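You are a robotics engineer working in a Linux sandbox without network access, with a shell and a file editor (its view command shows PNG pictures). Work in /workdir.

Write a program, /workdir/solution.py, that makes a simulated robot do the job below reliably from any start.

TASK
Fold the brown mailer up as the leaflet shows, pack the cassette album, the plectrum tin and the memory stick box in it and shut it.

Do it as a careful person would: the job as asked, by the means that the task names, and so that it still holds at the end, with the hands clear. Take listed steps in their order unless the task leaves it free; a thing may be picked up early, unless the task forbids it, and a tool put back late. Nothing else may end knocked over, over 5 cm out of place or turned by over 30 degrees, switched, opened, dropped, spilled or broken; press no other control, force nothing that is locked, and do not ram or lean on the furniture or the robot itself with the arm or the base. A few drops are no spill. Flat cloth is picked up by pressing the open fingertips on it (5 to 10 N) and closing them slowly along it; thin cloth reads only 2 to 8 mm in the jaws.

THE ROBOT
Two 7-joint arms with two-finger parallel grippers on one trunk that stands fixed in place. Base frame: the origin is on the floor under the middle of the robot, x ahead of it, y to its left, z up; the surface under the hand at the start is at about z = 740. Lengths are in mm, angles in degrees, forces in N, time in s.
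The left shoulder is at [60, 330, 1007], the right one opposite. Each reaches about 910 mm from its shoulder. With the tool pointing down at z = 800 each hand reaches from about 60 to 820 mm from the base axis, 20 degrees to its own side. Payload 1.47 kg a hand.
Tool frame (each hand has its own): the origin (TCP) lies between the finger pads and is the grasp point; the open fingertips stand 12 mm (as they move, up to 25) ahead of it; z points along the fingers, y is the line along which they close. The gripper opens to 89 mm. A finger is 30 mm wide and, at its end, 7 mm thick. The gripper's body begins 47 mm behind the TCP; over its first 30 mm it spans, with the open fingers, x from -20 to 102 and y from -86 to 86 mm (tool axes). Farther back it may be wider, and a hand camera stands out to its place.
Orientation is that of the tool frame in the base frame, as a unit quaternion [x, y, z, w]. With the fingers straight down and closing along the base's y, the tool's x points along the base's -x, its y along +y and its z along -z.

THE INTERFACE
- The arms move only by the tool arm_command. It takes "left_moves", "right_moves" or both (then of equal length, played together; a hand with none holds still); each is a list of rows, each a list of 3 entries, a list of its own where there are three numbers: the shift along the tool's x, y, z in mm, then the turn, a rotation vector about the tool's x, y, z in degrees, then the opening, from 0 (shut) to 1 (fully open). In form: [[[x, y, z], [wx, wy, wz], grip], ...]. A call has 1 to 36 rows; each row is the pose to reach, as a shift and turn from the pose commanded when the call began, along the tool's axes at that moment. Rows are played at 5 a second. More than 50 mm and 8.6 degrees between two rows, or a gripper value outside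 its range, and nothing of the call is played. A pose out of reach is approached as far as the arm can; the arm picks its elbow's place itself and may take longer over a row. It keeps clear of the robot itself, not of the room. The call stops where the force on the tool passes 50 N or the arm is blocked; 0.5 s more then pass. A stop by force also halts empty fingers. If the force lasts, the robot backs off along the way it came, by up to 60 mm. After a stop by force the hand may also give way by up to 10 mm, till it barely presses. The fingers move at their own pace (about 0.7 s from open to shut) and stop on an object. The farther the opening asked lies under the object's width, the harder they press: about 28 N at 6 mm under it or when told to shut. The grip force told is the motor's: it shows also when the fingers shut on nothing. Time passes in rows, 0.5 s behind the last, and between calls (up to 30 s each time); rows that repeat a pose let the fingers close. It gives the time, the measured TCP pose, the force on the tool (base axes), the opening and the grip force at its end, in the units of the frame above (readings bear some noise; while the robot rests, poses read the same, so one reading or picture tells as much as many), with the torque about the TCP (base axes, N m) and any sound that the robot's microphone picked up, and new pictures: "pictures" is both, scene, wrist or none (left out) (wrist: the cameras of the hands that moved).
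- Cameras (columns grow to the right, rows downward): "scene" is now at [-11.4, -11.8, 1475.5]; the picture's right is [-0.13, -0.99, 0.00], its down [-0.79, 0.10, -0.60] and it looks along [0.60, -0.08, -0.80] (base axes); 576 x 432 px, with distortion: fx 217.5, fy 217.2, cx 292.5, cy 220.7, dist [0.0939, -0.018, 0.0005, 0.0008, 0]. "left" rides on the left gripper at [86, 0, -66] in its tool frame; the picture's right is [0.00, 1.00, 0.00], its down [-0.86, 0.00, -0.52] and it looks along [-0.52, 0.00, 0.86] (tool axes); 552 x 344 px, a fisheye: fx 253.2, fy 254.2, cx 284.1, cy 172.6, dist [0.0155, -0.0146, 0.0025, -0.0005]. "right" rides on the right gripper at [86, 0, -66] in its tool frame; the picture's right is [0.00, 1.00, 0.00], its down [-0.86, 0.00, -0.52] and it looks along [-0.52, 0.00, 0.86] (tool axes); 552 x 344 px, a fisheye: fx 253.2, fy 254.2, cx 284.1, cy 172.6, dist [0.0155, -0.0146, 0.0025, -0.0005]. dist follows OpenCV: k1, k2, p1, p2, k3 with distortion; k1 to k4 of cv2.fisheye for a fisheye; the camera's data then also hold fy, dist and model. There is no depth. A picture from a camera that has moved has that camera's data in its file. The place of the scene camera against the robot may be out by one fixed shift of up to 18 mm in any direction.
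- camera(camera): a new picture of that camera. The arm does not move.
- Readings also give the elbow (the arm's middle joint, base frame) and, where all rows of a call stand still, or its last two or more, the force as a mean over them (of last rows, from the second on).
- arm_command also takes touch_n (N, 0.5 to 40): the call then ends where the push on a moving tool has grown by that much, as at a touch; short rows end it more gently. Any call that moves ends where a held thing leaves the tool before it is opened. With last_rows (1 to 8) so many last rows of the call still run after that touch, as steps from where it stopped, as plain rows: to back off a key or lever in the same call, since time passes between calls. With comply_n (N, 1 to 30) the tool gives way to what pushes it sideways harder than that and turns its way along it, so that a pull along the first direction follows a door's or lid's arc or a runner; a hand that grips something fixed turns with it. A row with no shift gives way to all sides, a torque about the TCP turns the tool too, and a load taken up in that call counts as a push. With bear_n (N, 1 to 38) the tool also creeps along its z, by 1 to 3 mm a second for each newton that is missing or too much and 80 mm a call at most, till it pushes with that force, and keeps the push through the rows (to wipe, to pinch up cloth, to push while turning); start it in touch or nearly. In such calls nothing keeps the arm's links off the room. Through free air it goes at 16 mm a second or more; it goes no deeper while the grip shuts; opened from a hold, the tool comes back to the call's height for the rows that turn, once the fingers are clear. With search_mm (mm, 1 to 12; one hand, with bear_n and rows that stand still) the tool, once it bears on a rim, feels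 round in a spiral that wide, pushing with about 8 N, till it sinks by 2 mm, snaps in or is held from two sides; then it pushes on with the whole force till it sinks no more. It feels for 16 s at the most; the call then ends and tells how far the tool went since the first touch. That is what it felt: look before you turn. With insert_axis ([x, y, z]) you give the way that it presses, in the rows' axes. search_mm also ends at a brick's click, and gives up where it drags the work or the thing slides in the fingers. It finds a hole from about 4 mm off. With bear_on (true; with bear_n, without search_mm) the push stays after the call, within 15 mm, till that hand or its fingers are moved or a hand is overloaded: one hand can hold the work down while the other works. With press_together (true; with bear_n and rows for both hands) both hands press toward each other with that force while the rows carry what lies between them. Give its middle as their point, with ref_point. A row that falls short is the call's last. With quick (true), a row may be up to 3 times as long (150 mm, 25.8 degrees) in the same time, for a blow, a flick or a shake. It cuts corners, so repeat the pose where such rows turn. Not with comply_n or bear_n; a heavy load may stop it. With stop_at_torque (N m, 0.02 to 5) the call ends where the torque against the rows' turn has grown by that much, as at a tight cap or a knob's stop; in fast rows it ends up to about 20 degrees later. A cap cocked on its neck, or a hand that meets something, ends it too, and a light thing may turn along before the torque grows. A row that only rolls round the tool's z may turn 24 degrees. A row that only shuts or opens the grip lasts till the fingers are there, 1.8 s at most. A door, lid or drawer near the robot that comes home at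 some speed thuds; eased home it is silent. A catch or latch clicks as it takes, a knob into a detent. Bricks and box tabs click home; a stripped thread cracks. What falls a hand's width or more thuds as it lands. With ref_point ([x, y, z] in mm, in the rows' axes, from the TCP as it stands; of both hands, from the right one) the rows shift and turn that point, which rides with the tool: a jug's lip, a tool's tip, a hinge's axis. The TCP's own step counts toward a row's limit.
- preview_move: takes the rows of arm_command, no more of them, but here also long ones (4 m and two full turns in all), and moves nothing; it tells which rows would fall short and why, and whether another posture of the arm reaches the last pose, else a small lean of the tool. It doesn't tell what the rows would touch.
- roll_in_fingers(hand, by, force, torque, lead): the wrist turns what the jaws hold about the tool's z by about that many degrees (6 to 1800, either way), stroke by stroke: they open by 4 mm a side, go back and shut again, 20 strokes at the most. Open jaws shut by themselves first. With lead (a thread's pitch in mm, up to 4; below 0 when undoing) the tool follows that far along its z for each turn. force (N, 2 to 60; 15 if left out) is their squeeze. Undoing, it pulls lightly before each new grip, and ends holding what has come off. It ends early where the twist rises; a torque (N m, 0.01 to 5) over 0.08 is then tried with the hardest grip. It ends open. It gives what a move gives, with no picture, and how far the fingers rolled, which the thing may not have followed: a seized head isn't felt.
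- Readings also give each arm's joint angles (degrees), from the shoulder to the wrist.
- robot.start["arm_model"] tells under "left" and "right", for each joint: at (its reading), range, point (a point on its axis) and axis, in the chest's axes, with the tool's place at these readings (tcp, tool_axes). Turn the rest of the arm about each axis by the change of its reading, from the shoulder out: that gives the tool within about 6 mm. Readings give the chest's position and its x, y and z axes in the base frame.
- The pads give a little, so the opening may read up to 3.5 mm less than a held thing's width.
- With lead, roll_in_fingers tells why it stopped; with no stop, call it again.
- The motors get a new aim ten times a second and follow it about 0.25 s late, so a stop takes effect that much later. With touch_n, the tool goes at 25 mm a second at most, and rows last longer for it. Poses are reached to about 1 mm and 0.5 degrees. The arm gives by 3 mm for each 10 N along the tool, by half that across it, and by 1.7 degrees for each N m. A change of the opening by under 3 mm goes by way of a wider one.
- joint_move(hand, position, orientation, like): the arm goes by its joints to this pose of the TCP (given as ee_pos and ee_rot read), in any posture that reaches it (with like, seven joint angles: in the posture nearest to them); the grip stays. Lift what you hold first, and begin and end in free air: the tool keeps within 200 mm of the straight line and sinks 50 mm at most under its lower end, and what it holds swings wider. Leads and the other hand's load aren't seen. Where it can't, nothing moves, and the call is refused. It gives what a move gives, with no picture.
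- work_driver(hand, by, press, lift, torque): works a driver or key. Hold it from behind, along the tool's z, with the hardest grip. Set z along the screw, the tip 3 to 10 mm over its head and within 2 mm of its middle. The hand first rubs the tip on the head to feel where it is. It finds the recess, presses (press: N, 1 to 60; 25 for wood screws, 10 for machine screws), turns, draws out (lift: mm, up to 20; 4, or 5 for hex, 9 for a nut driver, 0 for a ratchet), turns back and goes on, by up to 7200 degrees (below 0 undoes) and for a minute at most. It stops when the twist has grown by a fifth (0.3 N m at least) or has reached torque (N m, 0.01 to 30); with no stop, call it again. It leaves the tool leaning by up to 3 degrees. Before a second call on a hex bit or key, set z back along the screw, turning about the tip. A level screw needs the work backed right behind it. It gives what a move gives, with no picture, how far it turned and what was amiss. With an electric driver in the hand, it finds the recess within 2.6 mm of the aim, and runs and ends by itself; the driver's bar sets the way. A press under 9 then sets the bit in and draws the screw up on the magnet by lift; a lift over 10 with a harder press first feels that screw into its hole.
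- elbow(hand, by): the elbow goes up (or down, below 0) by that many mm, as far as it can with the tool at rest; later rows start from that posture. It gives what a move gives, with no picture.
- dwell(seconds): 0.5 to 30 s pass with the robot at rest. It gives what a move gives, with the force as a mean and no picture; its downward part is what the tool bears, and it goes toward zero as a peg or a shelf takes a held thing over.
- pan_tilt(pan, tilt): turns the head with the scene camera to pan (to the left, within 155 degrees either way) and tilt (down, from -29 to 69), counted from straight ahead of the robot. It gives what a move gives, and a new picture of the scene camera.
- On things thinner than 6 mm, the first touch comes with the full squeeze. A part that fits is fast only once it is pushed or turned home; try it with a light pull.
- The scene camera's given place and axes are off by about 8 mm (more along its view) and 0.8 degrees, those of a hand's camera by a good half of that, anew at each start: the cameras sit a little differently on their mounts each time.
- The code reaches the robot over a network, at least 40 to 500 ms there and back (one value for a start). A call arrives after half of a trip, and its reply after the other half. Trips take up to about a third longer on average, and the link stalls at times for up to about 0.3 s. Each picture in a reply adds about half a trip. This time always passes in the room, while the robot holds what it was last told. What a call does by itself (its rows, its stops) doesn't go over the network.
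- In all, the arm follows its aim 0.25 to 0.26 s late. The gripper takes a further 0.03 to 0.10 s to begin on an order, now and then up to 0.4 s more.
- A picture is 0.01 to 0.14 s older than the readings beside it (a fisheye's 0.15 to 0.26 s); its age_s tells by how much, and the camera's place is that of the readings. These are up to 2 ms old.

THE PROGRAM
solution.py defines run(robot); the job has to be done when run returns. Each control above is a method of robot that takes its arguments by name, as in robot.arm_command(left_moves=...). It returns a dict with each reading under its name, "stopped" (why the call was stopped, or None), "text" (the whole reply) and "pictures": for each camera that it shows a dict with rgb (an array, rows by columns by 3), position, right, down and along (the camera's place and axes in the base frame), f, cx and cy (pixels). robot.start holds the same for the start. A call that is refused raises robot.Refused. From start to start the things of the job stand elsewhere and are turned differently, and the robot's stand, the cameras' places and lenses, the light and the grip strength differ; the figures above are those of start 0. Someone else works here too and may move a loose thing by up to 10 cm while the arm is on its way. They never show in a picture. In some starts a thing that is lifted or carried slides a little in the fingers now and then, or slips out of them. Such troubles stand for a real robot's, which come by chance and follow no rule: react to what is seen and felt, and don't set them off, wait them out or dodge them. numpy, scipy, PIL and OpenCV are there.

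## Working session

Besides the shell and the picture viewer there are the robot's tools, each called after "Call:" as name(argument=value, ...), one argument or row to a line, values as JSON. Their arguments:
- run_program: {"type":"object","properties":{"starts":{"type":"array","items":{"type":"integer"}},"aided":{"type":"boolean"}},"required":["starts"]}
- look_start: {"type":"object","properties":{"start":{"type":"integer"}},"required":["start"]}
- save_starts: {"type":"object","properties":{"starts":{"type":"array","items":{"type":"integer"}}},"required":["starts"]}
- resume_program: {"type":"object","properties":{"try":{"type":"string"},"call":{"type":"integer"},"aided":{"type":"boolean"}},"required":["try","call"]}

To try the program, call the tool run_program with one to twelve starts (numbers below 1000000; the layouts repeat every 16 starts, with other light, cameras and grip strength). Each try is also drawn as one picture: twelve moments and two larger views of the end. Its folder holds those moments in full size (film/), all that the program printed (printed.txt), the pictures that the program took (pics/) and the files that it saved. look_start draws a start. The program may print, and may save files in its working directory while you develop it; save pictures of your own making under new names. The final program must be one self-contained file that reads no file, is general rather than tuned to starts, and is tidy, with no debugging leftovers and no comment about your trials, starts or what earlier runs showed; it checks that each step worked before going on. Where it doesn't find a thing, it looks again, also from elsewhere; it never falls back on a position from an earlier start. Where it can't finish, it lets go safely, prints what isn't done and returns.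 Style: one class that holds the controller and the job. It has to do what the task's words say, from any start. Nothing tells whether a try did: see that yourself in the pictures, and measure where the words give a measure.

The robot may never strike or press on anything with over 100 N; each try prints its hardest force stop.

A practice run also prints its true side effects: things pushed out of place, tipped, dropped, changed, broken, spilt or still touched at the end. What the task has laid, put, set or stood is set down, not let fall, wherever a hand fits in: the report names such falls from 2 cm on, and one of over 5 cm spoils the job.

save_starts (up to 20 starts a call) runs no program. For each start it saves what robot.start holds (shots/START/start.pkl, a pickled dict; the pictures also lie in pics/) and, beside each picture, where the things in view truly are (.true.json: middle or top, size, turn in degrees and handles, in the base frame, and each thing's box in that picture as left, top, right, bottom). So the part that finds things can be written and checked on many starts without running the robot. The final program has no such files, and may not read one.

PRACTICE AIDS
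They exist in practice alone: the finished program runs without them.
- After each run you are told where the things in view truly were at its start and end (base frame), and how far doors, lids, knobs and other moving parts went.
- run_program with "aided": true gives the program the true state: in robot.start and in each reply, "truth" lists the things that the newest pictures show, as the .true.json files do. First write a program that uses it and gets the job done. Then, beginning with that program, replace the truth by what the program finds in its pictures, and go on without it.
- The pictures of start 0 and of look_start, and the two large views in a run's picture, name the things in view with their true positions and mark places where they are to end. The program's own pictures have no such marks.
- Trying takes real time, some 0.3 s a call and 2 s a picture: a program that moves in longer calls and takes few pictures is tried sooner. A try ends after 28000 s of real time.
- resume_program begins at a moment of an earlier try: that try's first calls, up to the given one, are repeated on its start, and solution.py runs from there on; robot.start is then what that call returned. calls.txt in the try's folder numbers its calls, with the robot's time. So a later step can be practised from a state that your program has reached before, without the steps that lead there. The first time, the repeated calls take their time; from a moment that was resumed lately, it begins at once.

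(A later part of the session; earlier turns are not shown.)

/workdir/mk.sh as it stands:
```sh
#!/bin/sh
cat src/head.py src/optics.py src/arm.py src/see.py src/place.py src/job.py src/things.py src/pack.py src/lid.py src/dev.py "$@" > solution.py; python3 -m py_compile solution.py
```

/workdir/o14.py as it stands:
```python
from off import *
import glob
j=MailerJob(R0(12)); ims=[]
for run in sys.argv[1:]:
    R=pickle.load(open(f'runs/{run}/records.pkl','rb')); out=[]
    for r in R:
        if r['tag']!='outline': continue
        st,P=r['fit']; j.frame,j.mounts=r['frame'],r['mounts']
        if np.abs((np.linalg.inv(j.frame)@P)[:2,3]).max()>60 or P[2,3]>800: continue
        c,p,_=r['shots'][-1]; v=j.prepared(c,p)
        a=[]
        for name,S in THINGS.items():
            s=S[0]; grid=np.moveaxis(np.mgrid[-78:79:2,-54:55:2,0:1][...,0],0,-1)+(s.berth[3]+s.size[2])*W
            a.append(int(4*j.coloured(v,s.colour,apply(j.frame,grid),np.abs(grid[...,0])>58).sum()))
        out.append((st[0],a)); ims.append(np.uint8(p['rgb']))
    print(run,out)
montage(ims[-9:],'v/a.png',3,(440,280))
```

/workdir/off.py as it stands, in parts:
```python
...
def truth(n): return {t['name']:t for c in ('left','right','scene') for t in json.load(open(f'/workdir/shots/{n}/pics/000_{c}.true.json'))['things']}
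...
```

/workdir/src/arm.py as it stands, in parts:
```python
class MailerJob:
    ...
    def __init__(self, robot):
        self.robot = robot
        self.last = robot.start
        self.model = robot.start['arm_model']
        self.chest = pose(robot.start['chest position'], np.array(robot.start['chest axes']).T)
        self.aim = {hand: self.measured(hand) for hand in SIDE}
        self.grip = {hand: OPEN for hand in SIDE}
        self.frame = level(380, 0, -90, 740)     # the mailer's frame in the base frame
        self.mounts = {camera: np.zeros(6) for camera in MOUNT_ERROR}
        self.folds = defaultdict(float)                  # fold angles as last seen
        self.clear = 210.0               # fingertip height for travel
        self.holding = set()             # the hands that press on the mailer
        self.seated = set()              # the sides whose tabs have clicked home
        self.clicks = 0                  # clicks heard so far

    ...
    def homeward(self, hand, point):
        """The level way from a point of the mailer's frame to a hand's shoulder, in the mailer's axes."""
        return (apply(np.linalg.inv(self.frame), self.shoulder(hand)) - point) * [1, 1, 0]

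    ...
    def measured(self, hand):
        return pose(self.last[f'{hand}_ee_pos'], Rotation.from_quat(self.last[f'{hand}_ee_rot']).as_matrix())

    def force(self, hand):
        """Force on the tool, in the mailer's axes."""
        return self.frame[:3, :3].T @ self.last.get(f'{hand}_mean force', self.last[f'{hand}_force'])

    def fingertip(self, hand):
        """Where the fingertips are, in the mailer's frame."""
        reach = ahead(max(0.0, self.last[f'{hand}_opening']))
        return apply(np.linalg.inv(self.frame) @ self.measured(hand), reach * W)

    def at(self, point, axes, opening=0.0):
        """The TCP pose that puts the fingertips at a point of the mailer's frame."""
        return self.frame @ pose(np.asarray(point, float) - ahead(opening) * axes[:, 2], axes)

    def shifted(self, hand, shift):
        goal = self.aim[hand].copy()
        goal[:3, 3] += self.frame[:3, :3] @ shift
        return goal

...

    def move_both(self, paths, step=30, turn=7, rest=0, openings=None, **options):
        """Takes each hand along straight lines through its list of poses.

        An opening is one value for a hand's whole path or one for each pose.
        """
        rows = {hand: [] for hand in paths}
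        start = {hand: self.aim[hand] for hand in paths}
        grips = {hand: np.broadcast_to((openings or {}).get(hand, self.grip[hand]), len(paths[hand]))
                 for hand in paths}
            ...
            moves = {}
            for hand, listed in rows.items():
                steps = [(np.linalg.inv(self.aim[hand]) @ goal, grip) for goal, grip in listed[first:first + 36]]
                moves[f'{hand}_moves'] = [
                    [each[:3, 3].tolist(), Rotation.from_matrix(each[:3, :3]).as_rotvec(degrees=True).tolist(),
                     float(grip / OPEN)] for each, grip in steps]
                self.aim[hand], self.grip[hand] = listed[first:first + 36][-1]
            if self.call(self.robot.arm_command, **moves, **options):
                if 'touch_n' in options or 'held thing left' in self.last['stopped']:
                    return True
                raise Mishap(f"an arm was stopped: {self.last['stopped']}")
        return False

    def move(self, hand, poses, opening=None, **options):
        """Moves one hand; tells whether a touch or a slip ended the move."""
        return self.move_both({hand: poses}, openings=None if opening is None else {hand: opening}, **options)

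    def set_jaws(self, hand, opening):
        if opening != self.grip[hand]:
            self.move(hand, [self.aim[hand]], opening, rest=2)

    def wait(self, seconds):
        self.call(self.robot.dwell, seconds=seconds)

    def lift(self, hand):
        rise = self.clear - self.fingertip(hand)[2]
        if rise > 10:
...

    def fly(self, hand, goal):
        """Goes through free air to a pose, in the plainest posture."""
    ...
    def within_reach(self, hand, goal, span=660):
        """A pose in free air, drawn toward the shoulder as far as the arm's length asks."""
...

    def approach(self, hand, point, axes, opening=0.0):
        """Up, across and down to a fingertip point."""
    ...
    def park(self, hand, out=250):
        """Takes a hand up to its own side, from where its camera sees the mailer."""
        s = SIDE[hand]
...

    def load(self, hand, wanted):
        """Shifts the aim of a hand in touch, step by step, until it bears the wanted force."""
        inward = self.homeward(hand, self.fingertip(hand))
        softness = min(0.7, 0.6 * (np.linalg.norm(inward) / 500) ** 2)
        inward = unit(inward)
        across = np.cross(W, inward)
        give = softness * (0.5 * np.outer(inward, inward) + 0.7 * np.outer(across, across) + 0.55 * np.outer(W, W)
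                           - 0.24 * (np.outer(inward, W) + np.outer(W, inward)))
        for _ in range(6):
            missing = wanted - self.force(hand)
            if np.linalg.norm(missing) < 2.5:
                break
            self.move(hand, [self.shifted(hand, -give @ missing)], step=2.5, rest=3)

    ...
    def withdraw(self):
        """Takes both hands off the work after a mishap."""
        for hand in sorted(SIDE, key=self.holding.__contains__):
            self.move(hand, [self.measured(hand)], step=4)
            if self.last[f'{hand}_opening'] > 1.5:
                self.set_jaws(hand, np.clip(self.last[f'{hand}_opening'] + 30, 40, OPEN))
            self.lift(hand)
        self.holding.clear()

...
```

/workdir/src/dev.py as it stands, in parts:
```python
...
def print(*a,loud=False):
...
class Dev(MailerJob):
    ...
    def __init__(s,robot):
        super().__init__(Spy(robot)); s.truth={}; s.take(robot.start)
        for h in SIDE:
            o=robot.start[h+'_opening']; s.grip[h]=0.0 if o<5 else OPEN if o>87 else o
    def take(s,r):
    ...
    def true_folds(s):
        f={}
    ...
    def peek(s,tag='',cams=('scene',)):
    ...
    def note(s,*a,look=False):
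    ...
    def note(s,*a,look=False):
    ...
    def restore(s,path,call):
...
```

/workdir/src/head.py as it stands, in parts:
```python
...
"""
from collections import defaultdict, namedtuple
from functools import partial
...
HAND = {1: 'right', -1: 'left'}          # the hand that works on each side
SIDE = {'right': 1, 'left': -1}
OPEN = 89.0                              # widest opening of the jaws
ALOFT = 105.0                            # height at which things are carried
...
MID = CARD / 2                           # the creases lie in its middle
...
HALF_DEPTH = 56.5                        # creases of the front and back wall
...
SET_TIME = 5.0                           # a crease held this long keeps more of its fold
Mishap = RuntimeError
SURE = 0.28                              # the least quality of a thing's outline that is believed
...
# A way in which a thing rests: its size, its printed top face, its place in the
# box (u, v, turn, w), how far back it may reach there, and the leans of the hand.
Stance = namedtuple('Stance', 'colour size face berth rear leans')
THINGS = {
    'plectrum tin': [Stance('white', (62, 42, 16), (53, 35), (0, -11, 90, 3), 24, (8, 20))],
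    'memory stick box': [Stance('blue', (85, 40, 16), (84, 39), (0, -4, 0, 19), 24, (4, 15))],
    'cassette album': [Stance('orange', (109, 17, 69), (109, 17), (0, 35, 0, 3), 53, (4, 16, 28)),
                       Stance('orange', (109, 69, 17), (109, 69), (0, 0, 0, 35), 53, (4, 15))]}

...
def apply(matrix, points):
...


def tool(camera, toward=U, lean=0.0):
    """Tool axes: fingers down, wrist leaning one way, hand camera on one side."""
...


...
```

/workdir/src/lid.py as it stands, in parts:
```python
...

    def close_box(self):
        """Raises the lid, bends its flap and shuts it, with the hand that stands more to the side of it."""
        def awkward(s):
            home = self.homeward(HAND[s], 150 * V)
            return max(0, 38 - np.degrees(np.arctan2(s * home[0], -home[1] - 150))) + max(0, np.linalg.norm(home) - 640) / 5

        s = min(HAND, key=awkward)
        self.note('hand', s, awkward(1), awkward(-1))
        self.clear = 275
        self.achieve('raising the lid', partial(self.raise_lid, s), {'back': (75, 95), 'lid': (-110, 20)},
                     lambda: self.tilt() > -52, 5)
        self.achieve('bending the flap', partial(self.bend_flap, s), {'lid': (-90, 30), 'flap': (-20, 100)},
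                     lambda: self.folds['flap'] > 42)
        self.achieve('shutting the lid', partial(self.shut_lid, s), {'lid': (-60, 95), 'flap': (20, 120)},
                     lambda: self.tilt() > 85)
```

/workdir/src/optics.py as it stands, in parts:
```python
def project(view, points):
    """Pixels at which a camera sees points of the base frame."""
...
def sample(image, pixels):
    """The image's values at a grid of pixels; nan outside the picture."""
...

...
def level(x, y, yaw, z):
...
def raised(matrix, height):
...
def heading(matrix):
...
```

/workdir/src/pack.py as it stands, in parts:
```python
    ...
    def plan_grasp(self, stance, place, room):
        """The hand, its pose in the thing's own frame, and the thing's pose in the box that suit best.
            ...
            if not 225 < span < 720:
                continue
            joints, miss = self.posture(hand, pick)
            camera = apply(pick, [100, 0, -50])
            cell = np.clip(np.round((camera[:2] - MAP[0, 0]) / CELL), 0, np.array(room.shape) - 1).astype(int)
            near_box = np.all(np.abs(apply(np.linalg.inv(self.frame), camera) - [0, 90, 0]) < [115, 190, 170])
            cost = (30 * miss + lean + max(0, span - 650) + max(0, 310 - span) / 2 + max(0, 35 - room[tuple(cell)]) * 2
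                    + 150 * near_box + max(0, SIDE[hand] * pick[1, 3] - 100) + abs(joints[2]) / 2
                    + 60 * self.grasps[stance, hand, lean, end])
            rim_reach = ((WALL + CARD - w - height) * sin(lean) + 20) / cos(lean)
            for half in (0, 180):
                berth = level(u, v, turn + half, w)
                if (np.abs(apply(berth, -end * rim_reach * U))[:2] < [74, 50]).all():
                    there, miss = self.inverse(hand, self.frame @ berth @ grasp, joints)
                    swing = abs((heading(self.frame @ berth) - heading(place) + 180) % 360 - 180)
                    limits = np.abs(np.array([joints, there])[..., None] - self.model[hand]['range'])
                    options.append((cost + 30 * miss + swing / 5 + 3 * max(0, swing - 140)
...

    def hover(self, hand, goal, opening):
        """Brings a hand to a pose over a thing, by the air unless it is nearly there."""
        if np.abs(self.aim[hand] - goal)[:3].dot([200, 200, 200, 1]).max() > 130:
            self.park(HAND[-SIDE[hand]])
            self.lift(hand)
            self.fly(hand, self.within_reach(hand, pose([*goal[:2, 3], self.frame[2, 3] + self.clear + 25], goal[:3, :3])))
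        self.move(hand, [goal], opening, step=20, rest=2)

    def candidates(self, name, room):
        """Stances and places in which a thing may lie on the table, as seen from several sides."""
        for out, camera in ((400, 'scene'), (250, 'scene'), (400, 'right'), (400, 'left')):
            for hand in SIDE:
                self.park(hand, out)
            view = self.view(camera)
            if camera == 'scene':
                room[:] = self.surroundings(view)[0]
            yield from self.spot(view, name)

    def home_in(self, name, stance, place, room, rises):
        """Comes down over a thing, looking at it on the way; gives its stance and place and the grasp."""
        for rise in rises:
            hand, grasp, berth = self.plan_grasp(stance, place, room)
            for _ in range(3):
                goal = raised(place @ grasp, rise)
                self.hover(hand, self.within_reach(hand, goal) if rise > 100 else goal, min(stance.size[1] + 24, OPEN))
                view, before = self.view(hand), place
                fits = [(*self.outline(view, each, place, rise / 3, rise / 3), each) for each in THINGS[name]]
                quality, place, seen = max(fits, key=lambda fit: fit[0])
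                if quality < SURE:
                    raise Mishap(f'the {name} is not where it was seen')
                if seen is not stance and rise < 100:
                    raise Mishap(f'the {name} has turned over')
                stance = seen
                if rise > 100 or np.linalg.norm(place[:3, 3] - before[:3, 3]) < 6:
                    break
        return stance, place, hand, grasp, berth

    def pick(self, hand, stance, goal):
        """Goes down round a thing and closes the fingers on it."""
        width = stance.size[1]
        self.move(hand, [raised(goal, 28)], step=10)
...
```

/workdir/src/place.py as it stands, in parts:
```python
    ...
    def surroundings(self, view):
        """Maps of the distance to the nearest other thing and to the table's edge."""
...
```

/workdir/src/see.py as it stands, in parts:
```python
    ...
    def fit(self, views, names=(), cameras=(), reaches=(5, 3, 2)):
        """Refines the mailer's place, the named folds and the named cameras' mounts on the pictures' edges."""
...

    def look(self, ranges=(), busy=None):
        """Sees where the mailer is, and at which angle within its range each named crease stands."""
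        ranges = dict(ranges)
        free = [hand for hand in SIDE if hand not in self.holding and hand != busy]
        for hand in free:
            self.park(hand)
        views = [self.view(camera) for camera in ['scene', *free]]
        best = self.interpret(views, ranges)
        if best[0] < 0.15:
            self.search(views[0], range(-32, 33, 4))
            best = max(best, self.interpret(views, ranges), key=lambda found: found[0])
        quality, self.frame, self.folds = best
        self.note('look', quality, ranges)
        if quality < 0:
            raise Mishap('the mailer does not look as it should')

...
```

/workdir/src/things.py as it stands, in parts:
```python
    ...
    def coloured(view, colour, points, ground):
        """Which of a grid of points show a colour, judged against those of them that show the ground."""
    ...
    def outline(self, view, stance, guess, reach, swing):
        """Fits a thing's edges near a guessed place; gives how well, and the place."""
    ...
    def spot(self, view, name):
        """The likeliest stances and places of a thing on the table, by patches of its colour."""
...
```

View /workdir/v/a.png

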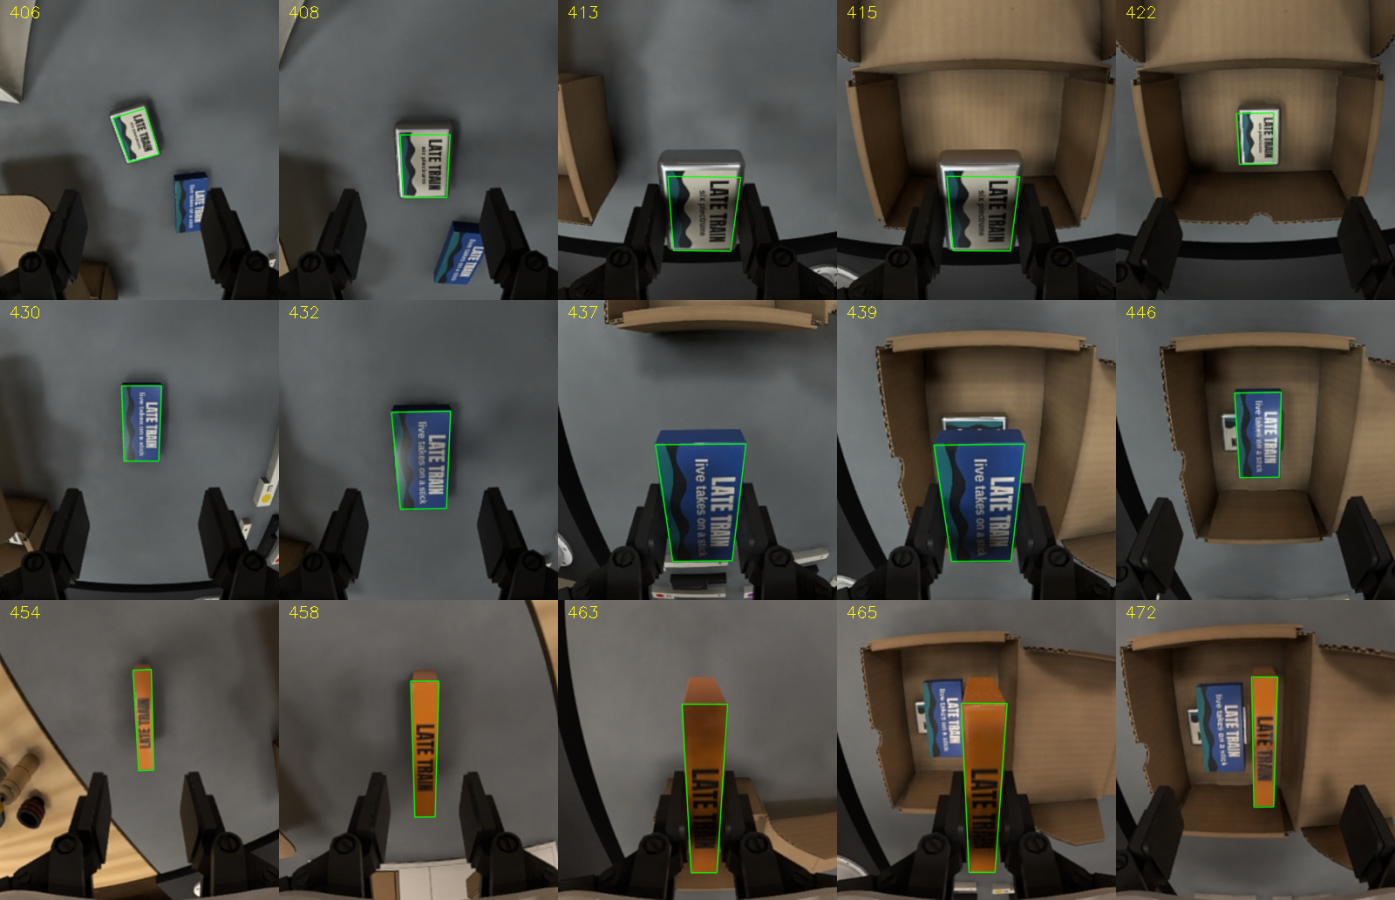

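```bash
cd /workdir && sed -i "s/st,P=r\['fit'\];/st,P=r.get('fit',(('orange',),r['frame']));/" o14.py && python3 o14.py 079_start0 079_start1 079_start3 079_start5 079_start8 077_start12
```

```text
079_start0 [('white', [1300, 300, 0]), ('blue', [2172, 1928, 0]), ('orange', [2672, 2288, 1128])]
079_start1 [('white', [1200, 252, 0]), ('blue', [2144, 1736, 0]), ('orange', [2272, 2124, 1092])]
079_start3 [('white', [1288, 204, 0]), ('blue', [1688, 1908, 0]), ('orange', [2960, 2088, 1168])]
079_start5 [('white', [1472, 268, 0]), ('blue', [1616, 2188, 0]), ('orange', [2712, 2612, 1200])]
079_start8 [('white', [1440, 228, 0]), ('blue', [1516, 2156, 0]), ('orange', [3048, 1668, 780])]
077_start12 [('white', [11784, 324, 16]), ('blue', [8524, 3224, 0]), ('orange', [7932, 2672, 1340])]
```

```bash
cd /workdir && python3 - <<'E'
p='/workdir/src/pack.py'; t=open(p).read()
k=t.index("    def hover(")
t=t[:k].replace("self.grasps[stance, hand, lean, end]","self.tried[stance, hand, lean, end]")+'''    def hover(self, hand, goal, opening):
        """Brings a hand to a pose over something, by the air unless it is nearly there."""
        if np.abs(self.aim[hand] - goal)[:3].dot([200, 200, 200, 1]).max() > 130:
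            self.park(HAND[-SIDE[hand]])
            self.lift(hand)
            self.fly(hand, self.within_reach(hand, raised(goal, self.frame[2, 3] + self.clear + 25 - goal[2, 3])))
        self.move(hand, [goal], opening, step=20, rest=2)

    def candidates(self, name):
        """Stances and places in which a thing may lie on the table, as seen from several sides."""
        for out, camera in ((400, 'scene'), (250, 'scene'), (400, 'right'), (400, 'left')):
            for hand in SIDE:
                self.park(hand, out)
            view = self.view(camera)
            if camera == 'scene':
                room = self.surroundings(view)[0]
            for stance, place in self.spot(view, name):
                yield stance, place, room

    def home_in(self, name, stance, place, room):
        """Comes down over a thing, looking at it on the way; gives its stance and place and the grasp."""
        for rise in (130, 55):
            grasp = self.plan_grasp(stance, place, room)
            self.tried[grasp.kind] += 1
            for _ in range(3):
                goal = raised(place @ grasp.pose, rise)
                self.hover(grasp.hand, self.within_reach(grasp.hand, goal) if rise > 100 else goal,
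                           min(stance.size[1] + 24, OPEN))
                view, before = self.view(grasp.hand), place
                fits = [(*self.outline(view, each, place, rise / 3, rise / 3), each) for each in THINGS[name]]
                quality, place, seen = max(fits, key=lambda fit: fit[0])
                if quality < SURE or seen is not stance and rise < 100:
                    raise Mishap(f'the {name} is not as it was seen')
                stance = seen
                if rise > 100 or np.linalg.norm(place[:3, 3] - before[:3, 3]) < 6:
                    break
            self.tried[grasp.kind] -= 1
        return stance, place, grasp

    def find(self, name):
        """Brings a hand over a thing on the table, ready to take it."""
        for candidate in self.candidates(name):
            try:
                return self.home_in(name, *candidate)
            except Mishap as mishap:
                print(f'looking for the {name}: {mishap}')
        raise Mishap(f'the {name} was not found')

    def pick(self, hand, width, goal):
        """Goes down round a thing and closes the fingers on it."""
        self.move(hand, [raised(goal, 28)], step=10)
        if self.move(hand, [goal], step=4, rest=2, touch_n=6):
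            raise Mishap('the fingers came down on something')
        self.set_jaws(hand, width - 9)
        self.note('picked', self.last[f'{hand}_opening'], self.last[f'{hand}_grasp_force'], self.force(hand))
        if not -4.5 < self.last[f'{hand}_opening'] - width < 2.5:
            raise Mishap('the fingers did not close on the thing')
        self.carried = hand, width

    def carry(self, poses, step=22, **options):
        """Moves the held thing; tells whether it touched something. Where it slips out, that is a mishap."""
        hand, width = self.carried
        stopped = self.move(hand, poses, step=step, rest=1, **options)
        if self.last[f'{hand}_opening'] < width - 5 or stopped and 'left the tool' in self.last['stopped']:
            self.carried = None
            raise Mishap('the thing slipped out of the fingers')
        return stopped

    def set_down(self, goal, leeway):
        """Lowers the held thing until it stands and lets go, unless it is held up higher than the leeway."""
        def short():
            return self.measured(hand)[2, 3] - goal[2, 3]

        hand, width = self.carried
        if not self.carry([raised(goal, 14)], 5, touch_n=4):
            self.carry([raised(goal, -22)], 1.5, touch_n=3)
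        self.note('down', short(), self.force(hand), self.last[f'{hand}_opening'])
        if 5 < short() < 35:
            self.carry([goal], 1.5, touch_n=10)
            self.note('firmer', short(), self.force(hand), self.last[f'{hand}_opening'])
        if short() > leeway:
            return False
        self.carried = None
        self.set_jaws(hand, width + 8)
        self.move(hand, [raised(self.aim[hand], 30)], step=6)
        return True

    def fetch(self, name):
        """Finds a thing on the table, carries it round the lid and sets it down in the box."""
        def aloft(u, v):
            return self.frame @ level(u, v, heading(grasp.berth), ALOFT) @ grasp.pose

        stance, place, grasp = self.find(name)
        self.tried[grasp.kind] += 1
        source, side = place @ grasp.pose, np.sign(apply(np.linalg.inv(self.frame), place[:3, 3])[0])
        self.pick(grasp.hand, stance.size[1], source)
        self.carry([raised(source, ALOFT), aloft(185 * side, -10)])
        self.inhand(grasp.hand, name, stance, grasp.pose)
        for _ in range(2):
            self.look()
            self.carry([aloft(85 * side, -10), aloft(*grasp.berth[:2, 3])])
            if self.set_down(self.frame @ grasp.berth @ grasp.pose, 20):
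                return
            self.carry([aloft(*grasp.berth[:2, 3]), aloft(185 * side, -10)])
        self.carry([raised(source, ALOFT)])
        self.set_down(source, ALOFT)

    def inhand(self, hand, name, stance, grasp):
        view = self.view(hand)
        expected = self.measured(hand) @ np.linalg.inv(grasp)
        t = self.truth[name]
        self.note('inhand', apply(np.linalg.inv(expected), t['centre']) - stance.size[2] / 2 * W, t['tilt'], self.last[f'{hand}_opening'])

    def packed(self, name):
        """Looks into the box from above; tells whether a thing's colour shows there."""
        stance = THINGS[name][0]
        s = min(HAND, key=lambda s: np.linalg.norm(self.homeward(HAND[s], -40 * s * U)))
        self.hover(HAND[s], self.at([-40 * s, 0, 150], tool(s * U), OPEN), OPEN)
        view = self.view(HAND[s])
        grid = apply(self.frame, np.moveaxis(np.mgrid[-78:79:2, -54:55:2, 30:31][..., 0], 0, -1))
        seen = self.coloured(view, stance.colour, grid, np.ones(grid.shape[:2], bool))
        if stance.colour == 'white':
            seen &= sample(view['brown'], project(view, grid)) < 0.55
        self.note('packed', 4 * seen.sum(), *self.truth[name]['centre'], self.truth[name]['tilt'])
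        return 4 * seen.sum() > 0.25 * np.prod(stance.face)

    def pack(self, name):
        """Puts a thing in the box, as often as it takes to see it there."""
        for _ in range(6):
            try:
                self.fetch(name)
            except Mishap as mishap:
                print(f'packing the {name}: {mishap}', self.last['stopped'], [self.fingertip(h) for h in SIDE])
                self.withdraw()
                self.look()
                print(self.truth[name])
            if self.packed(name):
                return
        raise Mishap(f'the {name} is not in the box')
'''
open(p,'w').write(t)

p='/workdir/src/see.py'; t=open(p).read()
t=t.replace("def look(self, ranges=(), busy=None):","def look(self, ranges=()):").replace("if hand not in self.holding and hand != busy]","if hand not in self.holding and hand not in (self.carried or ())]")
open(p,'w').write(t)
p='/workdir/src/arm.py'; t=open(p).read()
t=t.replace("""        self.seated = set() ""","""        self.carried = None              # the hand that holds a thing, and the thing's width
        self.tried = Counter()           # how often each kind of grasp has been tried
        self.seated = set() """)
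t=t.replace('''        """Takes both hands off the work after a mishap."""
''','''        """Takes both hands off the work after a mishap; a held thing is set down where it is."""
        if self.carried:
            hand = self.carried[0]
            self.move(hand, [self.shifted(hand, -self.fingertip(hand)[2] * W)], step=4, touch_n=3)
            self.carried = None
''')
open(p,'w').write(t)
p='/workdir/src/head.py'; t=open(p).read()
t=t.replace("from collections import defaultdict, namedtuple","from collections import Counter, defaultdict, namedtuple")
t=t.replace("THINGS = {","""# A way to take a thing: the hand, its pose in the thing's frame, and the thing's pose in the box.
Grasp = namedtuple('Grasp', 'hand pose berth kind')
THINGS = {""")
t=t.replace("'colour size face berth rear leans'","'colour size face berth leans'").replace("# box (u, v, turn, w), how far back it may reach there, and the leans of the hand.","# box (u, v, turn, w), and the leans of the hand that may take it.")
t=t.replace("24, (8, 20))","(8, 18, 28))").replace("24, (4, 15))","(4, 18, 32))").replace("53, (4, 16, 28))","(4, 16, 28))").replace("53, (4, 15))","(4, 18, 32))")
open(p,'w').write(t)
E
grep -n "Stance" src/head.py; grep -rh "held thing" runs/*/printed.txt runs/*/log.txt 2>/dev/null | head -3
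cat > x11.py <<'E'
def run(robot):
    j=Dev(robot); j.quiet=('place','height','slid')
    j.restore('079_start13',140); j.base=140
    try:
        for name in list(THINGS)[1:]: j.pack(name)
    except Mishap as e: print(j.robot.n,e,loud=True)
E
./mk.sh x11.py
```

```text
37:Stance = namedtuple('Stance', 'colour size face berth leans')
41:    'plectrum tin': [Stance('white', (62, 42, 16), (53, 35), (0, -11, 90, 3), (8, 18, 28))],
42:    'memory stick box': [Stance('blue', (85, 40, 16), (84, 39), (0, -4, 0, 19), (4, 18, 32))],
43:    'cassette album': [Stance('orange', (109, 17, 69), (109, 17), (0, 35, 0, 3), (4, 16, 28)),
44:                       Stance('orange', (109, 69, 17), (109, 69), (0, 0, 0, 35), (4, 18, 32))]}
RuntimeError: an arm was stopped: stopped in row 4 (left hand): the held thing left the tool; the commanded pose is now the measured one
```

Call:
resume_program(
  try="079_start13",
  call=140,
  aided=true,
)

```text
start 13: the program ran to its end; ended at 405 s after 51 calls; force stops 0; side effects: none; picture: runs/080_start13/film.png
truly, at the start (base frame, mm): brown mailer middle [376.0, 30.0, 741.0], turned -118.0 degrees; cassette album middle [540.0, 320.0, 774.0], turned -29.0 degrees; brown mailer inside top [380.0, 29.0, 743.0], turned -118.0 degrees; plectrum tin middle [433.0, -240.0, 748.0], turned 106.0 degrees; memory stick box middle [247.0, -264.0, 748.0], turned 103.0 degrees; brown mailer left inner wall middle [473.0, 214.0, 741.0], turned to 0.0 degrees (shut 90.0, open 0.0); brown mailer left wall top middle [454.0, 178.0, 741.0], turned to 0.0 degrees (shut 90.0, open 0.0); brown mailer left outer wall middle [435.0, 142.0, 741.0], turned to -0.0 degrees (shut 90.0, open 0.0); brown mailer left front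 ear middle [346.0, 171.0, 741.0], turned to -0.0 degrees (shut 90.0, open 0.0); brown mailer left back ear middle [510.0, 85.0, 741.0], turned to 0.0 degrees (shut 90.0, open 0.0); brown mailer right back ear middle [407.0, -110.0, 741.0], turned to 0.0 degrees (shut 90.0, open 0.0); brown mailer right lid wing middle [492.0, -149.0, 741.0], turned to 0.0 degrees (shut 90.0, open 0.0); brown mailer right wall top middle [299.0, -117.0, 741.0], turned to 0.0 degrees (shut 90.0, open 0.0); brown mailer right inner wall middle [280.0, -153.0, 741.0], turned to 0.0 degrees (shut 90.0, open 0.0); brown mailer right outer wall middle [318.0, -81.0, 741.0], turned to -0.0 degrees (shut 90.0, open 0.0); yellow-dot piano key middle [490.0, -348.0, 748.0], turned -90.0 degrees
truly, at the end (base frame, mm): brown mailer middle [406.0, 73.0, 741.0], turned -93.0 degrees; cassette album middle [441.0, 71.0, 777.0], turned -93.0 degrees; brown mailer inside top [410.0, 73.0, 743.0], turned -93.0 degrees; plectrum tin middle [396.0, 74.0, 751.0], turned 177.0 degrees; memory stick box middle [402.0, 74.0, 767.0], turned 87.0 degrees; brown mailer right outer wall middle [400.0, -53.0, 742.0], turned to 0.0 degrees (shut 90.0, open 0.0); brown mailer front wall middle [312.0, 78.0, 742.0], turned to 0.0 degrees (shut 90.0, open 0.0); brown mailer back wall middle [500.0, 68.0, 741.0], turned to 0.0 degrees (shut 90.0, open 0.0); brown mailer right back ear middle [493.0, -42.0, 742.0], turned to 0.0 degrees (shut 90.0, open 0.0); brown mailer right front ear middle [308.0, -33.0, 742.0], turned to 0.0 degrees (shut 90.0, open 0.0); brown mailer right wall top middle [398.0, -94.0, 742.0], turned to 0.6 degrees (shut 90.0, open 0.0); brown mailer right inner wall middle [396.0, -134.0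, 742.0], turned to -0.0 degrees (shut 90.0, open 0.0); brown mailer left outer wall middle [412.0, 199.0, 742.0], turned to 0.0 degrees (shut 90.0, open 0.0); brown mailer left back ear middle [504.0, 178.0, 742.0], turned to 0.0 degrees (shut 90.0, open 0.0); brown mailer left front ear middle [319.0, 188.0, 742.0], turned to 0.0 degrees (shut 90.0, open 0.0); brown mailer lid middle [592.0, 64.0, 742.0], turned to 0.0 degrees (shut 90.0, open 0.0)
truly, parts that move: brown mailer left inner wall turns from 90 (shut) to 0 (open) degrees: 0 at the start, 0 to 0 on the way, -0 at the end; brown mailer left wall top turns from 90 (shut) to 0 (open) degrees: 0 at the start, 0 to 0.5 on the way, 0.5 at the end; brown mailer left outer wall turns from 90 (shut) to 0 (open) degrees: -0 at the start, -0 to -0 on the way, 0 at the end; brown mailer left front ear turns from 90 (shut) to 0 (open) degrees: -0 at the start, -0 to -0 on the way, 0 at the end; brown mailer left back ear turns from 90 (shut) to 0 (open) degrees: 0 at the start, 0 to 0 on the way, 0 at the end; brown mailer right back ear turns from 90 (shut) to 0 (open) degrees: 0 at the start, 0 to 0 on the way, 0 at the end; brown mailer right lid wing turns from 90 (shut) to 0 (open) degrees: 0 at the start, 0 to 0 on the way, 0 at the end; brown mailer right wall top turns from 90 (shut) to 0 (open) degrees: 0 at the start, 0 to 0.8 on the way, 0.6 at the end
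```

```bash
cd /workdir && cat runs/080*/log.txt | cut -c1-200 | head -50
```

```text
4   seen scene blue 16 63/81 [ 344.  -141.7    0. ] ('err', [-1.1, 2.0, -0.3, -0.0], 0)
4 grasp 129.2 right 32 -1 148.2 right 18 -1
8   seen right blue 16 49/50 [ 346.6 -139.8    0. ] ('err', [0.6, -0.7, -0.3, -0.0], 0)
8 grasp 129.9 right 32 -1 148.4 right 18 -1
10   seen right blue 16 53/46 [ 346.3 -139.6    0. ] ('err', [0.9, -0.4, -0.3, -0.4], 0)
13 picked 39.3 23.9 [ 0.1 -0.1  0.1]
15 inhand [ 0.1 -0.1 -0.3] 0 39.3
20 down 0.5 [ 0.4 -0.3  0.9] 39.3
27 packed 1308 402.0 74.0 767.0 0
31   seen scene orange 69 70/81 [-250.7  120.6    0. ] ('err', [-0.2, -2.3, 0.2, -2.5], 0)
31   seen scene orange 17 51/56 [-264.7  137.4    0. ] ('err', [17.3, 10.8, -25.8, -11.5], 0)
31 grasp 16.5 left 4 1 22.5 left 4 -1
35   seen left orange 69 71/95 [-253.8  120.9    0. ] ('err', [0.2, 0.8, 0.2, -0.1], 0)
35   seen left orange 17 18/30 [-233.7  109.1    0. ] ('err', [-12.6, -18.7, -25.8, -0.1], 0)
35 grasp 16.9 left 4 1 30.9 left 4 -1
37   seen left orange 69 72/87 [-253.8  120.9    0. ] ('err', [0.2, 0.8, 0.2, -0.1], 0)
37   seen left orange 17 21/29 [-269.3  141.4    0. ] ('err', [21.5, 15.2, -25.8, -0.1], 0)
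40 picked 17.0 20.2 [0.3 0.  0.3]
42 inhand [-0.4  0.6 -0. ] 1 17.0
47 down 0.6 [0.6 0.3 0.2] 17.0
51 packed 2548 441.0 71.0 777.0 0
```

```bash
cd /workdir && python3 - <<'E'
p='/workdir/src/lid.py'; t=open(p).read()
t=t.replace('''    def close_box(self):''','''    def square_up(self):
        """Squeezes the shut box between the hands, so that its front and back wall stand upright."""
        def beside(s, gap):
            return np.array([28, s * (HALF_DEPTH + MID + 7 + gap), 68]), tool(s * U, s * U, 20)

        for s, hand in HAND.items():
            self.approach(hand, *beside(s, 20))
        self.move_both({hand: [self.at(*beside(s, -3))] for s, hand in HAND.items()}, step=1.5, touch_n=15)
        self.wait(SET_TIME)
        self.note('squeezed', *[x for h in SIDE for x in (self.force(h), self.fingertip(h))], look=True)
        self.move_both({hand: [self.at(*beside(s, 15))] for s, hand in HAND.items()}, step=3)

    def close_box(self):''')
open(p,'w').write(t)
p='/workdir/src/arm.py'; t=open(p).read()
t=t.replace("def move_both(self, paths, step=30, turn=7, rest=0, openings=None, **options):","def move_both(self, paths, step=30, turn=7, rest=0, openings=None, may_stop=False, **options):")
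t=t.replace("if 'touch_n' in options or 'held thing left' in self.last['stopped']:","if may_stop or 'touch_n' in options or 'held thing left' in self.last['stopped']:")
t=t.replace("self.move(hand, [self.shifted(hand, -give @ missing)], step=2.5, rest=3)","self.move(hand, [self.shifted(hand, -give @ missing)], step=2.5, rest=3, may_stop=True)")
open(p,'w').write(t)
E
tail -2 runs/078_start12/calls.txt
cat > x11.py <<'E'
def run(robot):
    j=Dev(robot); j.peeking=True
    j.restore('078_start12',564); j.base=564
    try:
        j.square_up()
        j.look({'back':(70,100),'front':(70,100),'lid':(60,100)})
        j.wait(20)
        j.look({'back':(70,100),'front':(70,100),'lid':(60,100)})
    except Mishap as e: print(j.robot.n,e,loud=True)
E
./mk.sh x11.py
```

```text
563 1246.8 s camera
564 1247.1 s camera
```

Call:
resume_program(
  try="078_start12",
  call=564,
  aided=true,
)

```text
start 12: the program ran to its end; ended at 1307 s after 21 calls; force stops 0; side effects: none; picture: runs/081_start12/film.png
truly, at the start (base frame, mm): brown mailer middle [332.0, 104.0, 741.0], turned -117.0 degrees; cassette album middle [564.0, 294.0, 774.0], turned -25.0 degrees; brown mailer inside top [336.0, 102.0, 743.0], turned -117.0 degrees; plectrum tin middle [643.0, -117.0, 748.0], turned -170.0 degrees; memory stick box middle [540.0, -175.0, 748.0], turned 179.0 degrees; yellow-dot piano key middle [489.0, -348.0, 748.0], turned -90.0 degrees; black piano key middle [510.0, -403.0, 753.0], turned -92.0 degrees; purple-dot piano key middle [489.0, -451.0, 748.0], turned -88.0 degrees; black piano key middle [510.0, -507.0, 753.0], turned -91.0 degrees; black piano key middle [340.0, -392.0, 753.0], turned -89.0 degrees; brown mailer left inner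 wall middle [425.0, 289.0, 741.0], turned to 0.0 degrees (shut 90.0, open 0.0); brown mailer left wall top middle [407.0, 253.0, 741.0], turned to 0.0 degrees (shut 90.0, open 0.0); green-dot piano key middle [319.0, -341.0, 748.0], turned -88.0 degrees; brown mailer left outer wall middle [389.0, 216.0, 741.0], turned to -0.0 degrees (shut 90.0, open 0.0); brown mailer left back ear middle [464.0, 161.0, 741.0], turned to 0.0 degrees (shut 90.0, open 0.0); red-dot piano key middle [319.0, -447.0, 748.0], turned -92.0 degrees
truly, at the end (base frame, mm): brown mailer right wall top middle [347.0, -33.0, 817.0], turned to 78.2 degrees (shut 90.0, open 0.0); brown mailer left wall top middle [364.0, 136.0, 817.0], turned to 78.7 degrees (shut 90.0, open 0.0); brown mailer right outer wall middle [347.0, -36.0, 779.0], turned to 89.7 degrees (shut 90.0, open 0.0); brown mailer left outer wall middle [365.0, 140.0, 779.0], turned to 89.7 degrees (shut 90.0, open 0.0); brown mailer right inner wall middle [348.0, -29.0, 781.0], turned to 101.1 degrees (shut 90.0, open 0.0); brown mailer left inner wall middle [364.0, 133.0, 781.0], turned to 100.6 degrees (shut 90.0, open 0.0); green-dot piano key middle [319.0, -341.0, 748.0], turned -88.0 degrees; black piano key middle [340.0, -392.0, 753.0], turned -89.0 degrees; brown mailer lid middle [357.0, 52.0, 814.0], turned to 92.3 degrees (shut 90.0, open 0.0); yellow-dot piano key middle [489.0, -348.0, 748.0], turned -90.0 degrees; microphone body middle [570.0, 490.0, 799.0], turned -90.0 degrees; brown mailer front wall middle [300.0, 57.0, 779.0], turned to 90.4 degrees (shut 90.0, open 0.0); microphone cradle middle [500.0, 540.0, 763.0], turned -90.0 degrees; red-dot piano key middle [319.0, -447.0, 748.0], turned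 -92.0 degrees; black piano key middle [510.0, -403.0, 753.0], turned -92.0 degrees; purple-dot piano key middle [489.0, -451.0, 748.0], turned -88.0 degrees
truly, parts that move: brown mailer left inner wall turns from 90 (shut) to 0 (open) degrees: 0 at the start, 0 to 100.6 on the way, 100.6 at the end; brown mailer left wall top turns from 90 (shut) to 0 (open) degrees: 0 at the start, 0 to 80.2 on the way, 78.7 at the end; brown mailer left outer wall turns from 90 (shut) to 0 (open) degrees: -0 at the start, -0 to 90.4 on the way, 89.7 at the end; brown mailer left back ear turns from 90 (shut) to 0 (open) degrees: 0 at the start, 0 to 91 on the way, 89.5 at the end; brown mailer right wall top turns from 90 (shut) to 0 (open) degrees: 79.9 at the start, 78.2 to 79.9 on the way, 78.2 at the end; brown mailer left lid wing turns from 90 (shut) to 0 (open) degrees: 89.8 at the start, 89.7 to 89.8 on the way, 89.7 at the end; brown mailer right lid wing turns from 90 (shut) to 0 (open) degrees: 94.7 at the start, 88.9 to 94.7 on the way, 89.3 at the end; brown mailer right outer wall turns from 90 (shut) to 0 (open) degrees: 89.6 at the start, 89.6 to 89.7 on the way, 89.7 at the end
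```

```bash
cd /workdir && cat runs/081*/log.txt | cut -c1-200 | head -50
```

```text
8 squeezed [0.  0.5 0.1] [27.9 71.7 67.5] [ 0.1 -0.9  0.4] [ 27.6 -69.8  68.8]
9     t=1269 [356.0, 52.0, 741.0] -96.0 0 {'b': 90.0, 'f': 90.4, 'lfe': 89.5, 'lr': 178.1, 'lwtx': 78.7, 'l': 92.3, 'riwx': 101.1, 'rwtx': 78.2}
17 LOOK t=1278 q=0.48 [356.6  53.  -95.9] err [0.6 1.  0.1]  b=90 f=91(90) l=93(92)
21 LOOK t=1306 q=0.48 [356.5  52.9 -95.9] err [0.5 0.9 0.1]  b=89 f=91(90) l=93(92)
```

```bash
cd /workdir && python3 - <<'E'
p='/workdir/src/lid.py'; t=open(p).read()
t=t.replace("HALF_DEPTH + MID + 7 + gap","HALF_DEPTH + MID + 13 + gap").replace("""        self.wait(SET_TIME)
        self.note('squeezed'""","        self.note('squeezed'").replace("beside(s, 15))]","beside(s, 10))]")
open(p,'w').write(t)
E
cat > x11.py <<'E'
def run(robot):
    j=Dev(robot); j.peeking=True
    j.restore('081_start12',585); j.base=585; j.peek()
    try:
        for s,hand in HAND.items():
            j.approach(hand,np.array([84.*s,0,86]),tool(V))
            j.move(hand,[j.shifted(hand,-12*W)],step=1.5,touch_n=3)
            for f in (10,20,35):
                j.load(hand,f*W); j.note(f,j.force(hand),j.fingertip(hand),look=True)
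            j.wait(10 if s>0 else 1)
            j.move(hand,[j.shifted(hand,20*W)],step=4); j.park(hand); j.note('off',1); j.peek()
        j.wait(20); j.peek(); print(j.true_folds())
    except Mishap as e: print(j.robot.n,e,loud=True)
E
./mk.sh x11.py
```

```text
(no output)
```

Call:
resume_program(
  try="081_start12",
  call=585,
  aided=true,
)

```text
start 12: the program crashed; ended at 1308 s after 1 calls; force stops 0; side effects: none; picture: runs/082_start12/film.png
truly, at the start (base frame, mm): brown mailer middle [332.0, 104.0, 741.0], turned -117.0 degrees; cassette album middle [564.0, 294.0, 774.0], turned -25.0 degrees; brown mailer inside top [336.0, 102.0, 743.0], turned -117.0 degrees; plectrum tin middle [643.0, -117.0, 748.0], turned -170.0 degrees; memory stick box middle [540.0, -175.0, 748.0], turned 179.0 degrees; yellow-dot piano key middle [489.0, -348.0, 748.0], turned -90.0 degrees; black piano key middle [510.0, -403.0, 753.0], turned -92.0 degrees; purple-dot piano key middle [489.0, -451.0, 748.0], turned -88.0 degrees; black piano key middle [510.0, -507.0, 753.0], turned -91.0 degrees; black piano key middle [340.0, -392.0, 753.0], turned -89.0 degrees; brown mailer left inner wall middle [425.0, 289.0, 741.0], turned to 0.0 degrees (shut 90.0, open 0.0); brown mailer left wall top middle [407.0, 253.0, 741.0], turned to 0.0 degrees (shut 90.0, open 0.0); green-dot piano key middle [319.0, -341.0, 748.0], turned -88.0 degrees; brown mailer left outer wall middle [389.0, 216.0, 741.0], turned to -0.0 degrees (shut 90.0, open 0.0); brown mailer left back ear middle [464.0, 161.0, 741.0], turned to 0.0 degrees (shut 90.0, open 0.0); red-dot piano key middle [319.0, -447.0, 748.0], turned -92.0 degrees
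truly, at the end (base frame, mm): brown mailer right wall top middle [347.0, -33.0, 817.0], turned to 78.2 degrees (shut 90.0, open 0.0); brown mailer left wall top middle [364.0, 136.0, 817.0], turned to 78.7 degrees (shut 90.0, open 0.0); brown mailer right outer wall middle [347.0, -36.0, 779.0], turned to 89.7 degrees (shut 90.0, open 0.0); brown mailer left outer wall middle [365.0, 140.0, 779.0], turned to 89.7 degrees (shut 90.0, open 0.0); brown mailer right inner wall middle [348.0, -29.0, 781.0], turned to 101.1 degrees (shut 90.0, open 0.0); brown mailer left inner wall middle [364.0, 133.0, 781.0], turned to 100.6 degrees (shut 90.0, open 0.0); green-dot piano key middle [319.0, -341.0, 748.0], turned -88.0 degrees; black piano key middle [340.0, -392.0, 753.0], turned -89.0 degrees; brown mailer lid middle [357.0, 52.0, 814.0], turned to 92.3 degrees (shut 90.0, open 0.0); yellow-dot piano key middle [489.0, -348.0, 748.0], turned -90.0 degrees; microphone body middle [570.0, 490.0, 799.0], turned -90.0 degrees; brown mailer front wall middle [300.0, 57.0, 779.0], turned to 90.4 degrees (shut 90.0, open 0.0); microphone cradle middle [500.0, 540.0, 763.0], turned -90.0 degrees; red-dot piano key middle [319.0, -447.0, 748.0], turned -92.0 degrees; black piano key middle [510.0, -403.0, 753.0], turned -92.0 degrees; purple-dot piano key middle [489.0, -451.0, 748.0], turned -88.0 degrees
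truly, parts that move: brown mailer left inner wall turns from 90 (shut) to 0 (open) degrees: 0 at the start, 0 to 100.6 on the way, 100.6 at the end; brown mailer left wall top turns from 90 (shut) to 0 (open) degrees: 0 at the start, 0 to 80 on the way, 78.7 at the end; brown mailer left outer wall turns from 90 (shut) to 0 (open) degrees: -0 at the start, -0 to 89.7 on the way, 89.7 at the end; brown mailer left back ear turns from 90 (shut) to 0 (open) degrees: 0 at the start, 0 to 0 on the way, 0 at the end; brown mailer right wall top turns from 90 (shut) to 0 (open) degrees: 79.4 at the start, 78.2 to 79.4 on the way, 78.2 at the end; brown mailer right outer wall turns from 90 (shut) to 0 (open) degrees: 89.7 at the start, 89.7 to 89.7 on the way, 89.7 at the end; brown mailer right inner wall turns from 90 (shut) to 0 (open) degrees: 100 at the start, 100 to 101.1 on the way, 101.1 at the end; brown mailer right front ear turns from 90 (shut) to 0 (open) degrees: 89.5 at the start, 89.5 to 89.5 on the way, 89.5 at the end
Traceback (most recent call last):
  File "solution.py", line 1471, in run
    j.restore('081_start12',585); j.base=585; j.peek()
                                              ~~~~~~^^
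  File "solution.py", line 1416, in peek
    m=s.truth['brown mailer']; f=s.true_folds()
      ~~~~~~~^^^^^^^^^^^^^^^^
KeyError: 'brown mailer'
```

```bash
cd /workdir && cat runs/082*/log.txt | cut -c1-400 | head -50
```

```text
(no output)
```

```bash
cd /workdir && python3 - <<'E'
p='/workdir/src/dev.py'; t=open(p).read()
t=t.replace("s.truth={}; s.take(robot.start)","s.truth={k:dict(centre=[0,0,0],yaw=0,tilt=0) for k in ('brown mailer',*THINGS)}; s.take(robot.start)")
open(p,'w').write(t)
E
./mk.sh x11.py
```

```text
(no output)
```

Call:
resume_program(
  try="081_start12",
  call=585,
  aided=true,
)

```text
start 12: the program ran to its end; ended at 1419 s after 59 calls; force stops 0; side effects: none; picture: runs/083_start12/film.png
truly, at the start (base frame, mm): brown mailer middle [332.0, 104.0, 741.0], turned -117.0 degrees; cassette album middle [564.0, 294.0, 774.0], turned -25.0 degrees; brown mailer inside top [336.0, 102.0, 743.0], turned -117.0 degrees; plectrum tin middle [643.0, -117.0, 748.0], turned -170.0 degrees; memory stick box middle [540.0, -175.0, 748.0], turned 179.0 degrees; yellow-dot piano key middle [489.0, -348.0, 748.0], turned -90.0 degrees; black piano key middle [510.0, -403.0, 753.0], turned -92.0 degrees; purple-dot piano key middle [489.0, -451.0, 748.0], turned -88.0 degrees; black piano key middle [510.0, -507.0, 753.0], turned -91.0 degrees; black piano key middle [340.0, -392.0, 753.0], turned -89.0 degrees; brown mailer left inner wall middle [425.0, 289.0, 741.0], turned to 0.0 degrees (shut 90.0, open 0.0); brown mailer left wall top middle [407.0, 253.0, 741.0], turned to 0.0 degrees (shut 90.0, open 0.0); green-dot piano key middle [319.0, -341.0, 748.0], turned -88.0 degrees; brown mailer left outer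 wall middle [389.0, 216.0, 741.0], turned to -0.0 degrees (shut 90.0, open 0.0); brown mailer left back ear middle [464.0, 161.0, 741.0], turned to 0.0 degrees (shut 90.0, open 0.0); red-dot piano key middle [319.0, -447.0, 748.0], turned -92.0 degrees
truly, at the end (base frame, mm): brown mailer right wall top middle [338.0, -39.0, 816.0], turned to 93.2 degrees (shut 90.0, open 0.0); brown mailer left wall top middle [352.0, 130.0, 817.0], turned to 83.3 degrees (shut 90.0, open 0.0); brown mailer right outer wall middle [338.0, -43.0, 779.0], turned to 89.7 degrees (shut 90.0, open 0.0); brown mailer right inner wall middle [338.0, -36.0, 779.0], turned to 86.2 degrees (shut 90.0, open 0.0); brown mailer left outer wall middle [352.0, 134.0, 779.0], turned to 89.7 degrees (shut 90.0, open 0.0); brown mailer left inner wall middle [352.0, 127.0, 780.0], turned to 96.1 degrees (shut 90.0, open 0.0); green-dot piano key middle [319.0, -341.0, 748.0], turned -88.0 degrees; brown mailer lid middle [347.0, 45.0, 814.0], turned to 92.2 degrees (shut 90.0, open 0.0); black piano key middle [340.0, -392.0, 753.0], turned -89.0 degrees; yellow-dot piano key middle [489.0, -348.0, 748.0], turned -90.0 degrees; microphone body middle [570.0, 490.0, 799.0], turned -90.0 degrees; brown mailer front wall middle [289.0, 50.0, 779.0], turned to 90.3 degrees (shut 90.0, open 0.0); microphone cradle middle [500.0, 540.0, 763.0], turned -90.0 degrees; red-dot piano key middle [319.0, -447.0, 748.0], turned -92.0 degrees; black piano key middle [510.0, -403.0, 753.0], turned -92.0 degrees; purple-dot piano key middle [489.0, -451.0, 748.0], turned -88.0 degrees
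truly, parts that move: brown mailer left inner wall turns from 90 (shut) to 0 (open) degrees: 0 at the start, 0 to 101 on the way, 96.1 at the end; brown mailer left wall top turns from 90 (shut) to 0 (open) degrees: 0 at the start, 0 to 84.2 on the way, 83.3 at the end; brown mailer left outer wall turns from 90 (shut) to 0 (open) degrees: -0 at the start, -0 to 90.3 on the way, 89.7 at the end; brown mailer left back ear turns from 90 (shut) to 0 (open) degrees: 0 at the start, 0 to 0 on the way, 0 at the end; brown mailer right wall top turns from 90 (shut) to 0 (open) degrees: 78.2 at the start, 78.2 to 94.2 on the way, 93.2 at the end; brown mailer right outer wall turns from 90 (shut) to 0 (open) degrees: 89.7 at the start, 89.7 to 90.3 on the way, 89.7 at the end; brown mailer right inner wall turns from 90 (shut) to 0 (open) degrees: 101.1 at the start, 86.2 to 101.1 on the way, 86.2 at the end; brown mailer lid turns from 90 (shut) to 0 (open) degrees: 92.3 at the start, 92.2 to 92.3 on the way, 92.2 at the end
```

```bash
cd /workdir && cat runs/083*/log.txt | cut -c1-400 | head -50
```

```text
1  t=1307 [0, 0, 0] 0 0 {}
10 10 [-0.   0.4  8.2] [84.3 -0.1 79.1]
11     t=1323 [0, 0, 0] 0 0 {}
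15 20 [-0.2  0.3 17.8] [83.6 -0.1 78.7]
16     t=1329 [0, 0, 0] 0 0 {'ro': 90.3}
21 35 [ 0.1  0.9 32.7] [83.2 -0.  77.3]
22     t=1338 [0, 0, 0] 0 0 {'riwx': 86.2, 'rr': 180.3, 'rwtx': 94.1}
27  t=1354 [0, 0, 0] 0 0 {'ro': 89.7, 'rr': 179.5, 'rwtx': 93.3}
37 10 [-0.7 -1.1  3.9] [-86.5  -2.1  71.2]
38     t=1371 [0, 0, 0] 0 0 {}
44 20 [ 0.4 -2.7 19.3] [-86.   -1.6  70.6]
45     t=1381 [0, 0, 0] 0 0 {}
51 35 [ 0.4 -0.5 31.9] [-85.6  -1.7  70.2]
52     t=1390 [0, 0, 0] 0 0 {'liwx': 96.1, 'lr': 180.3, 'lwtx': 84.2}
57  t=1398 [0, 0, 0] 0 0 {'lo': 89.7, 'lr': 179.4, 'lwtx': 83.3}
59  t=1419 [0, 0, 0] 0 0 {}
{'right wall top x': 93.2, 'right roll': 179.4, 'left wall top x': 83.3, 'left roll': 179.39999999999998, 'right outer': 89.7, 'left outer': 89.7, 'right inner wall x': 86.2, 'left inner wall x': 96.1, 'lid': 92.2, 'front': 90.3}
```

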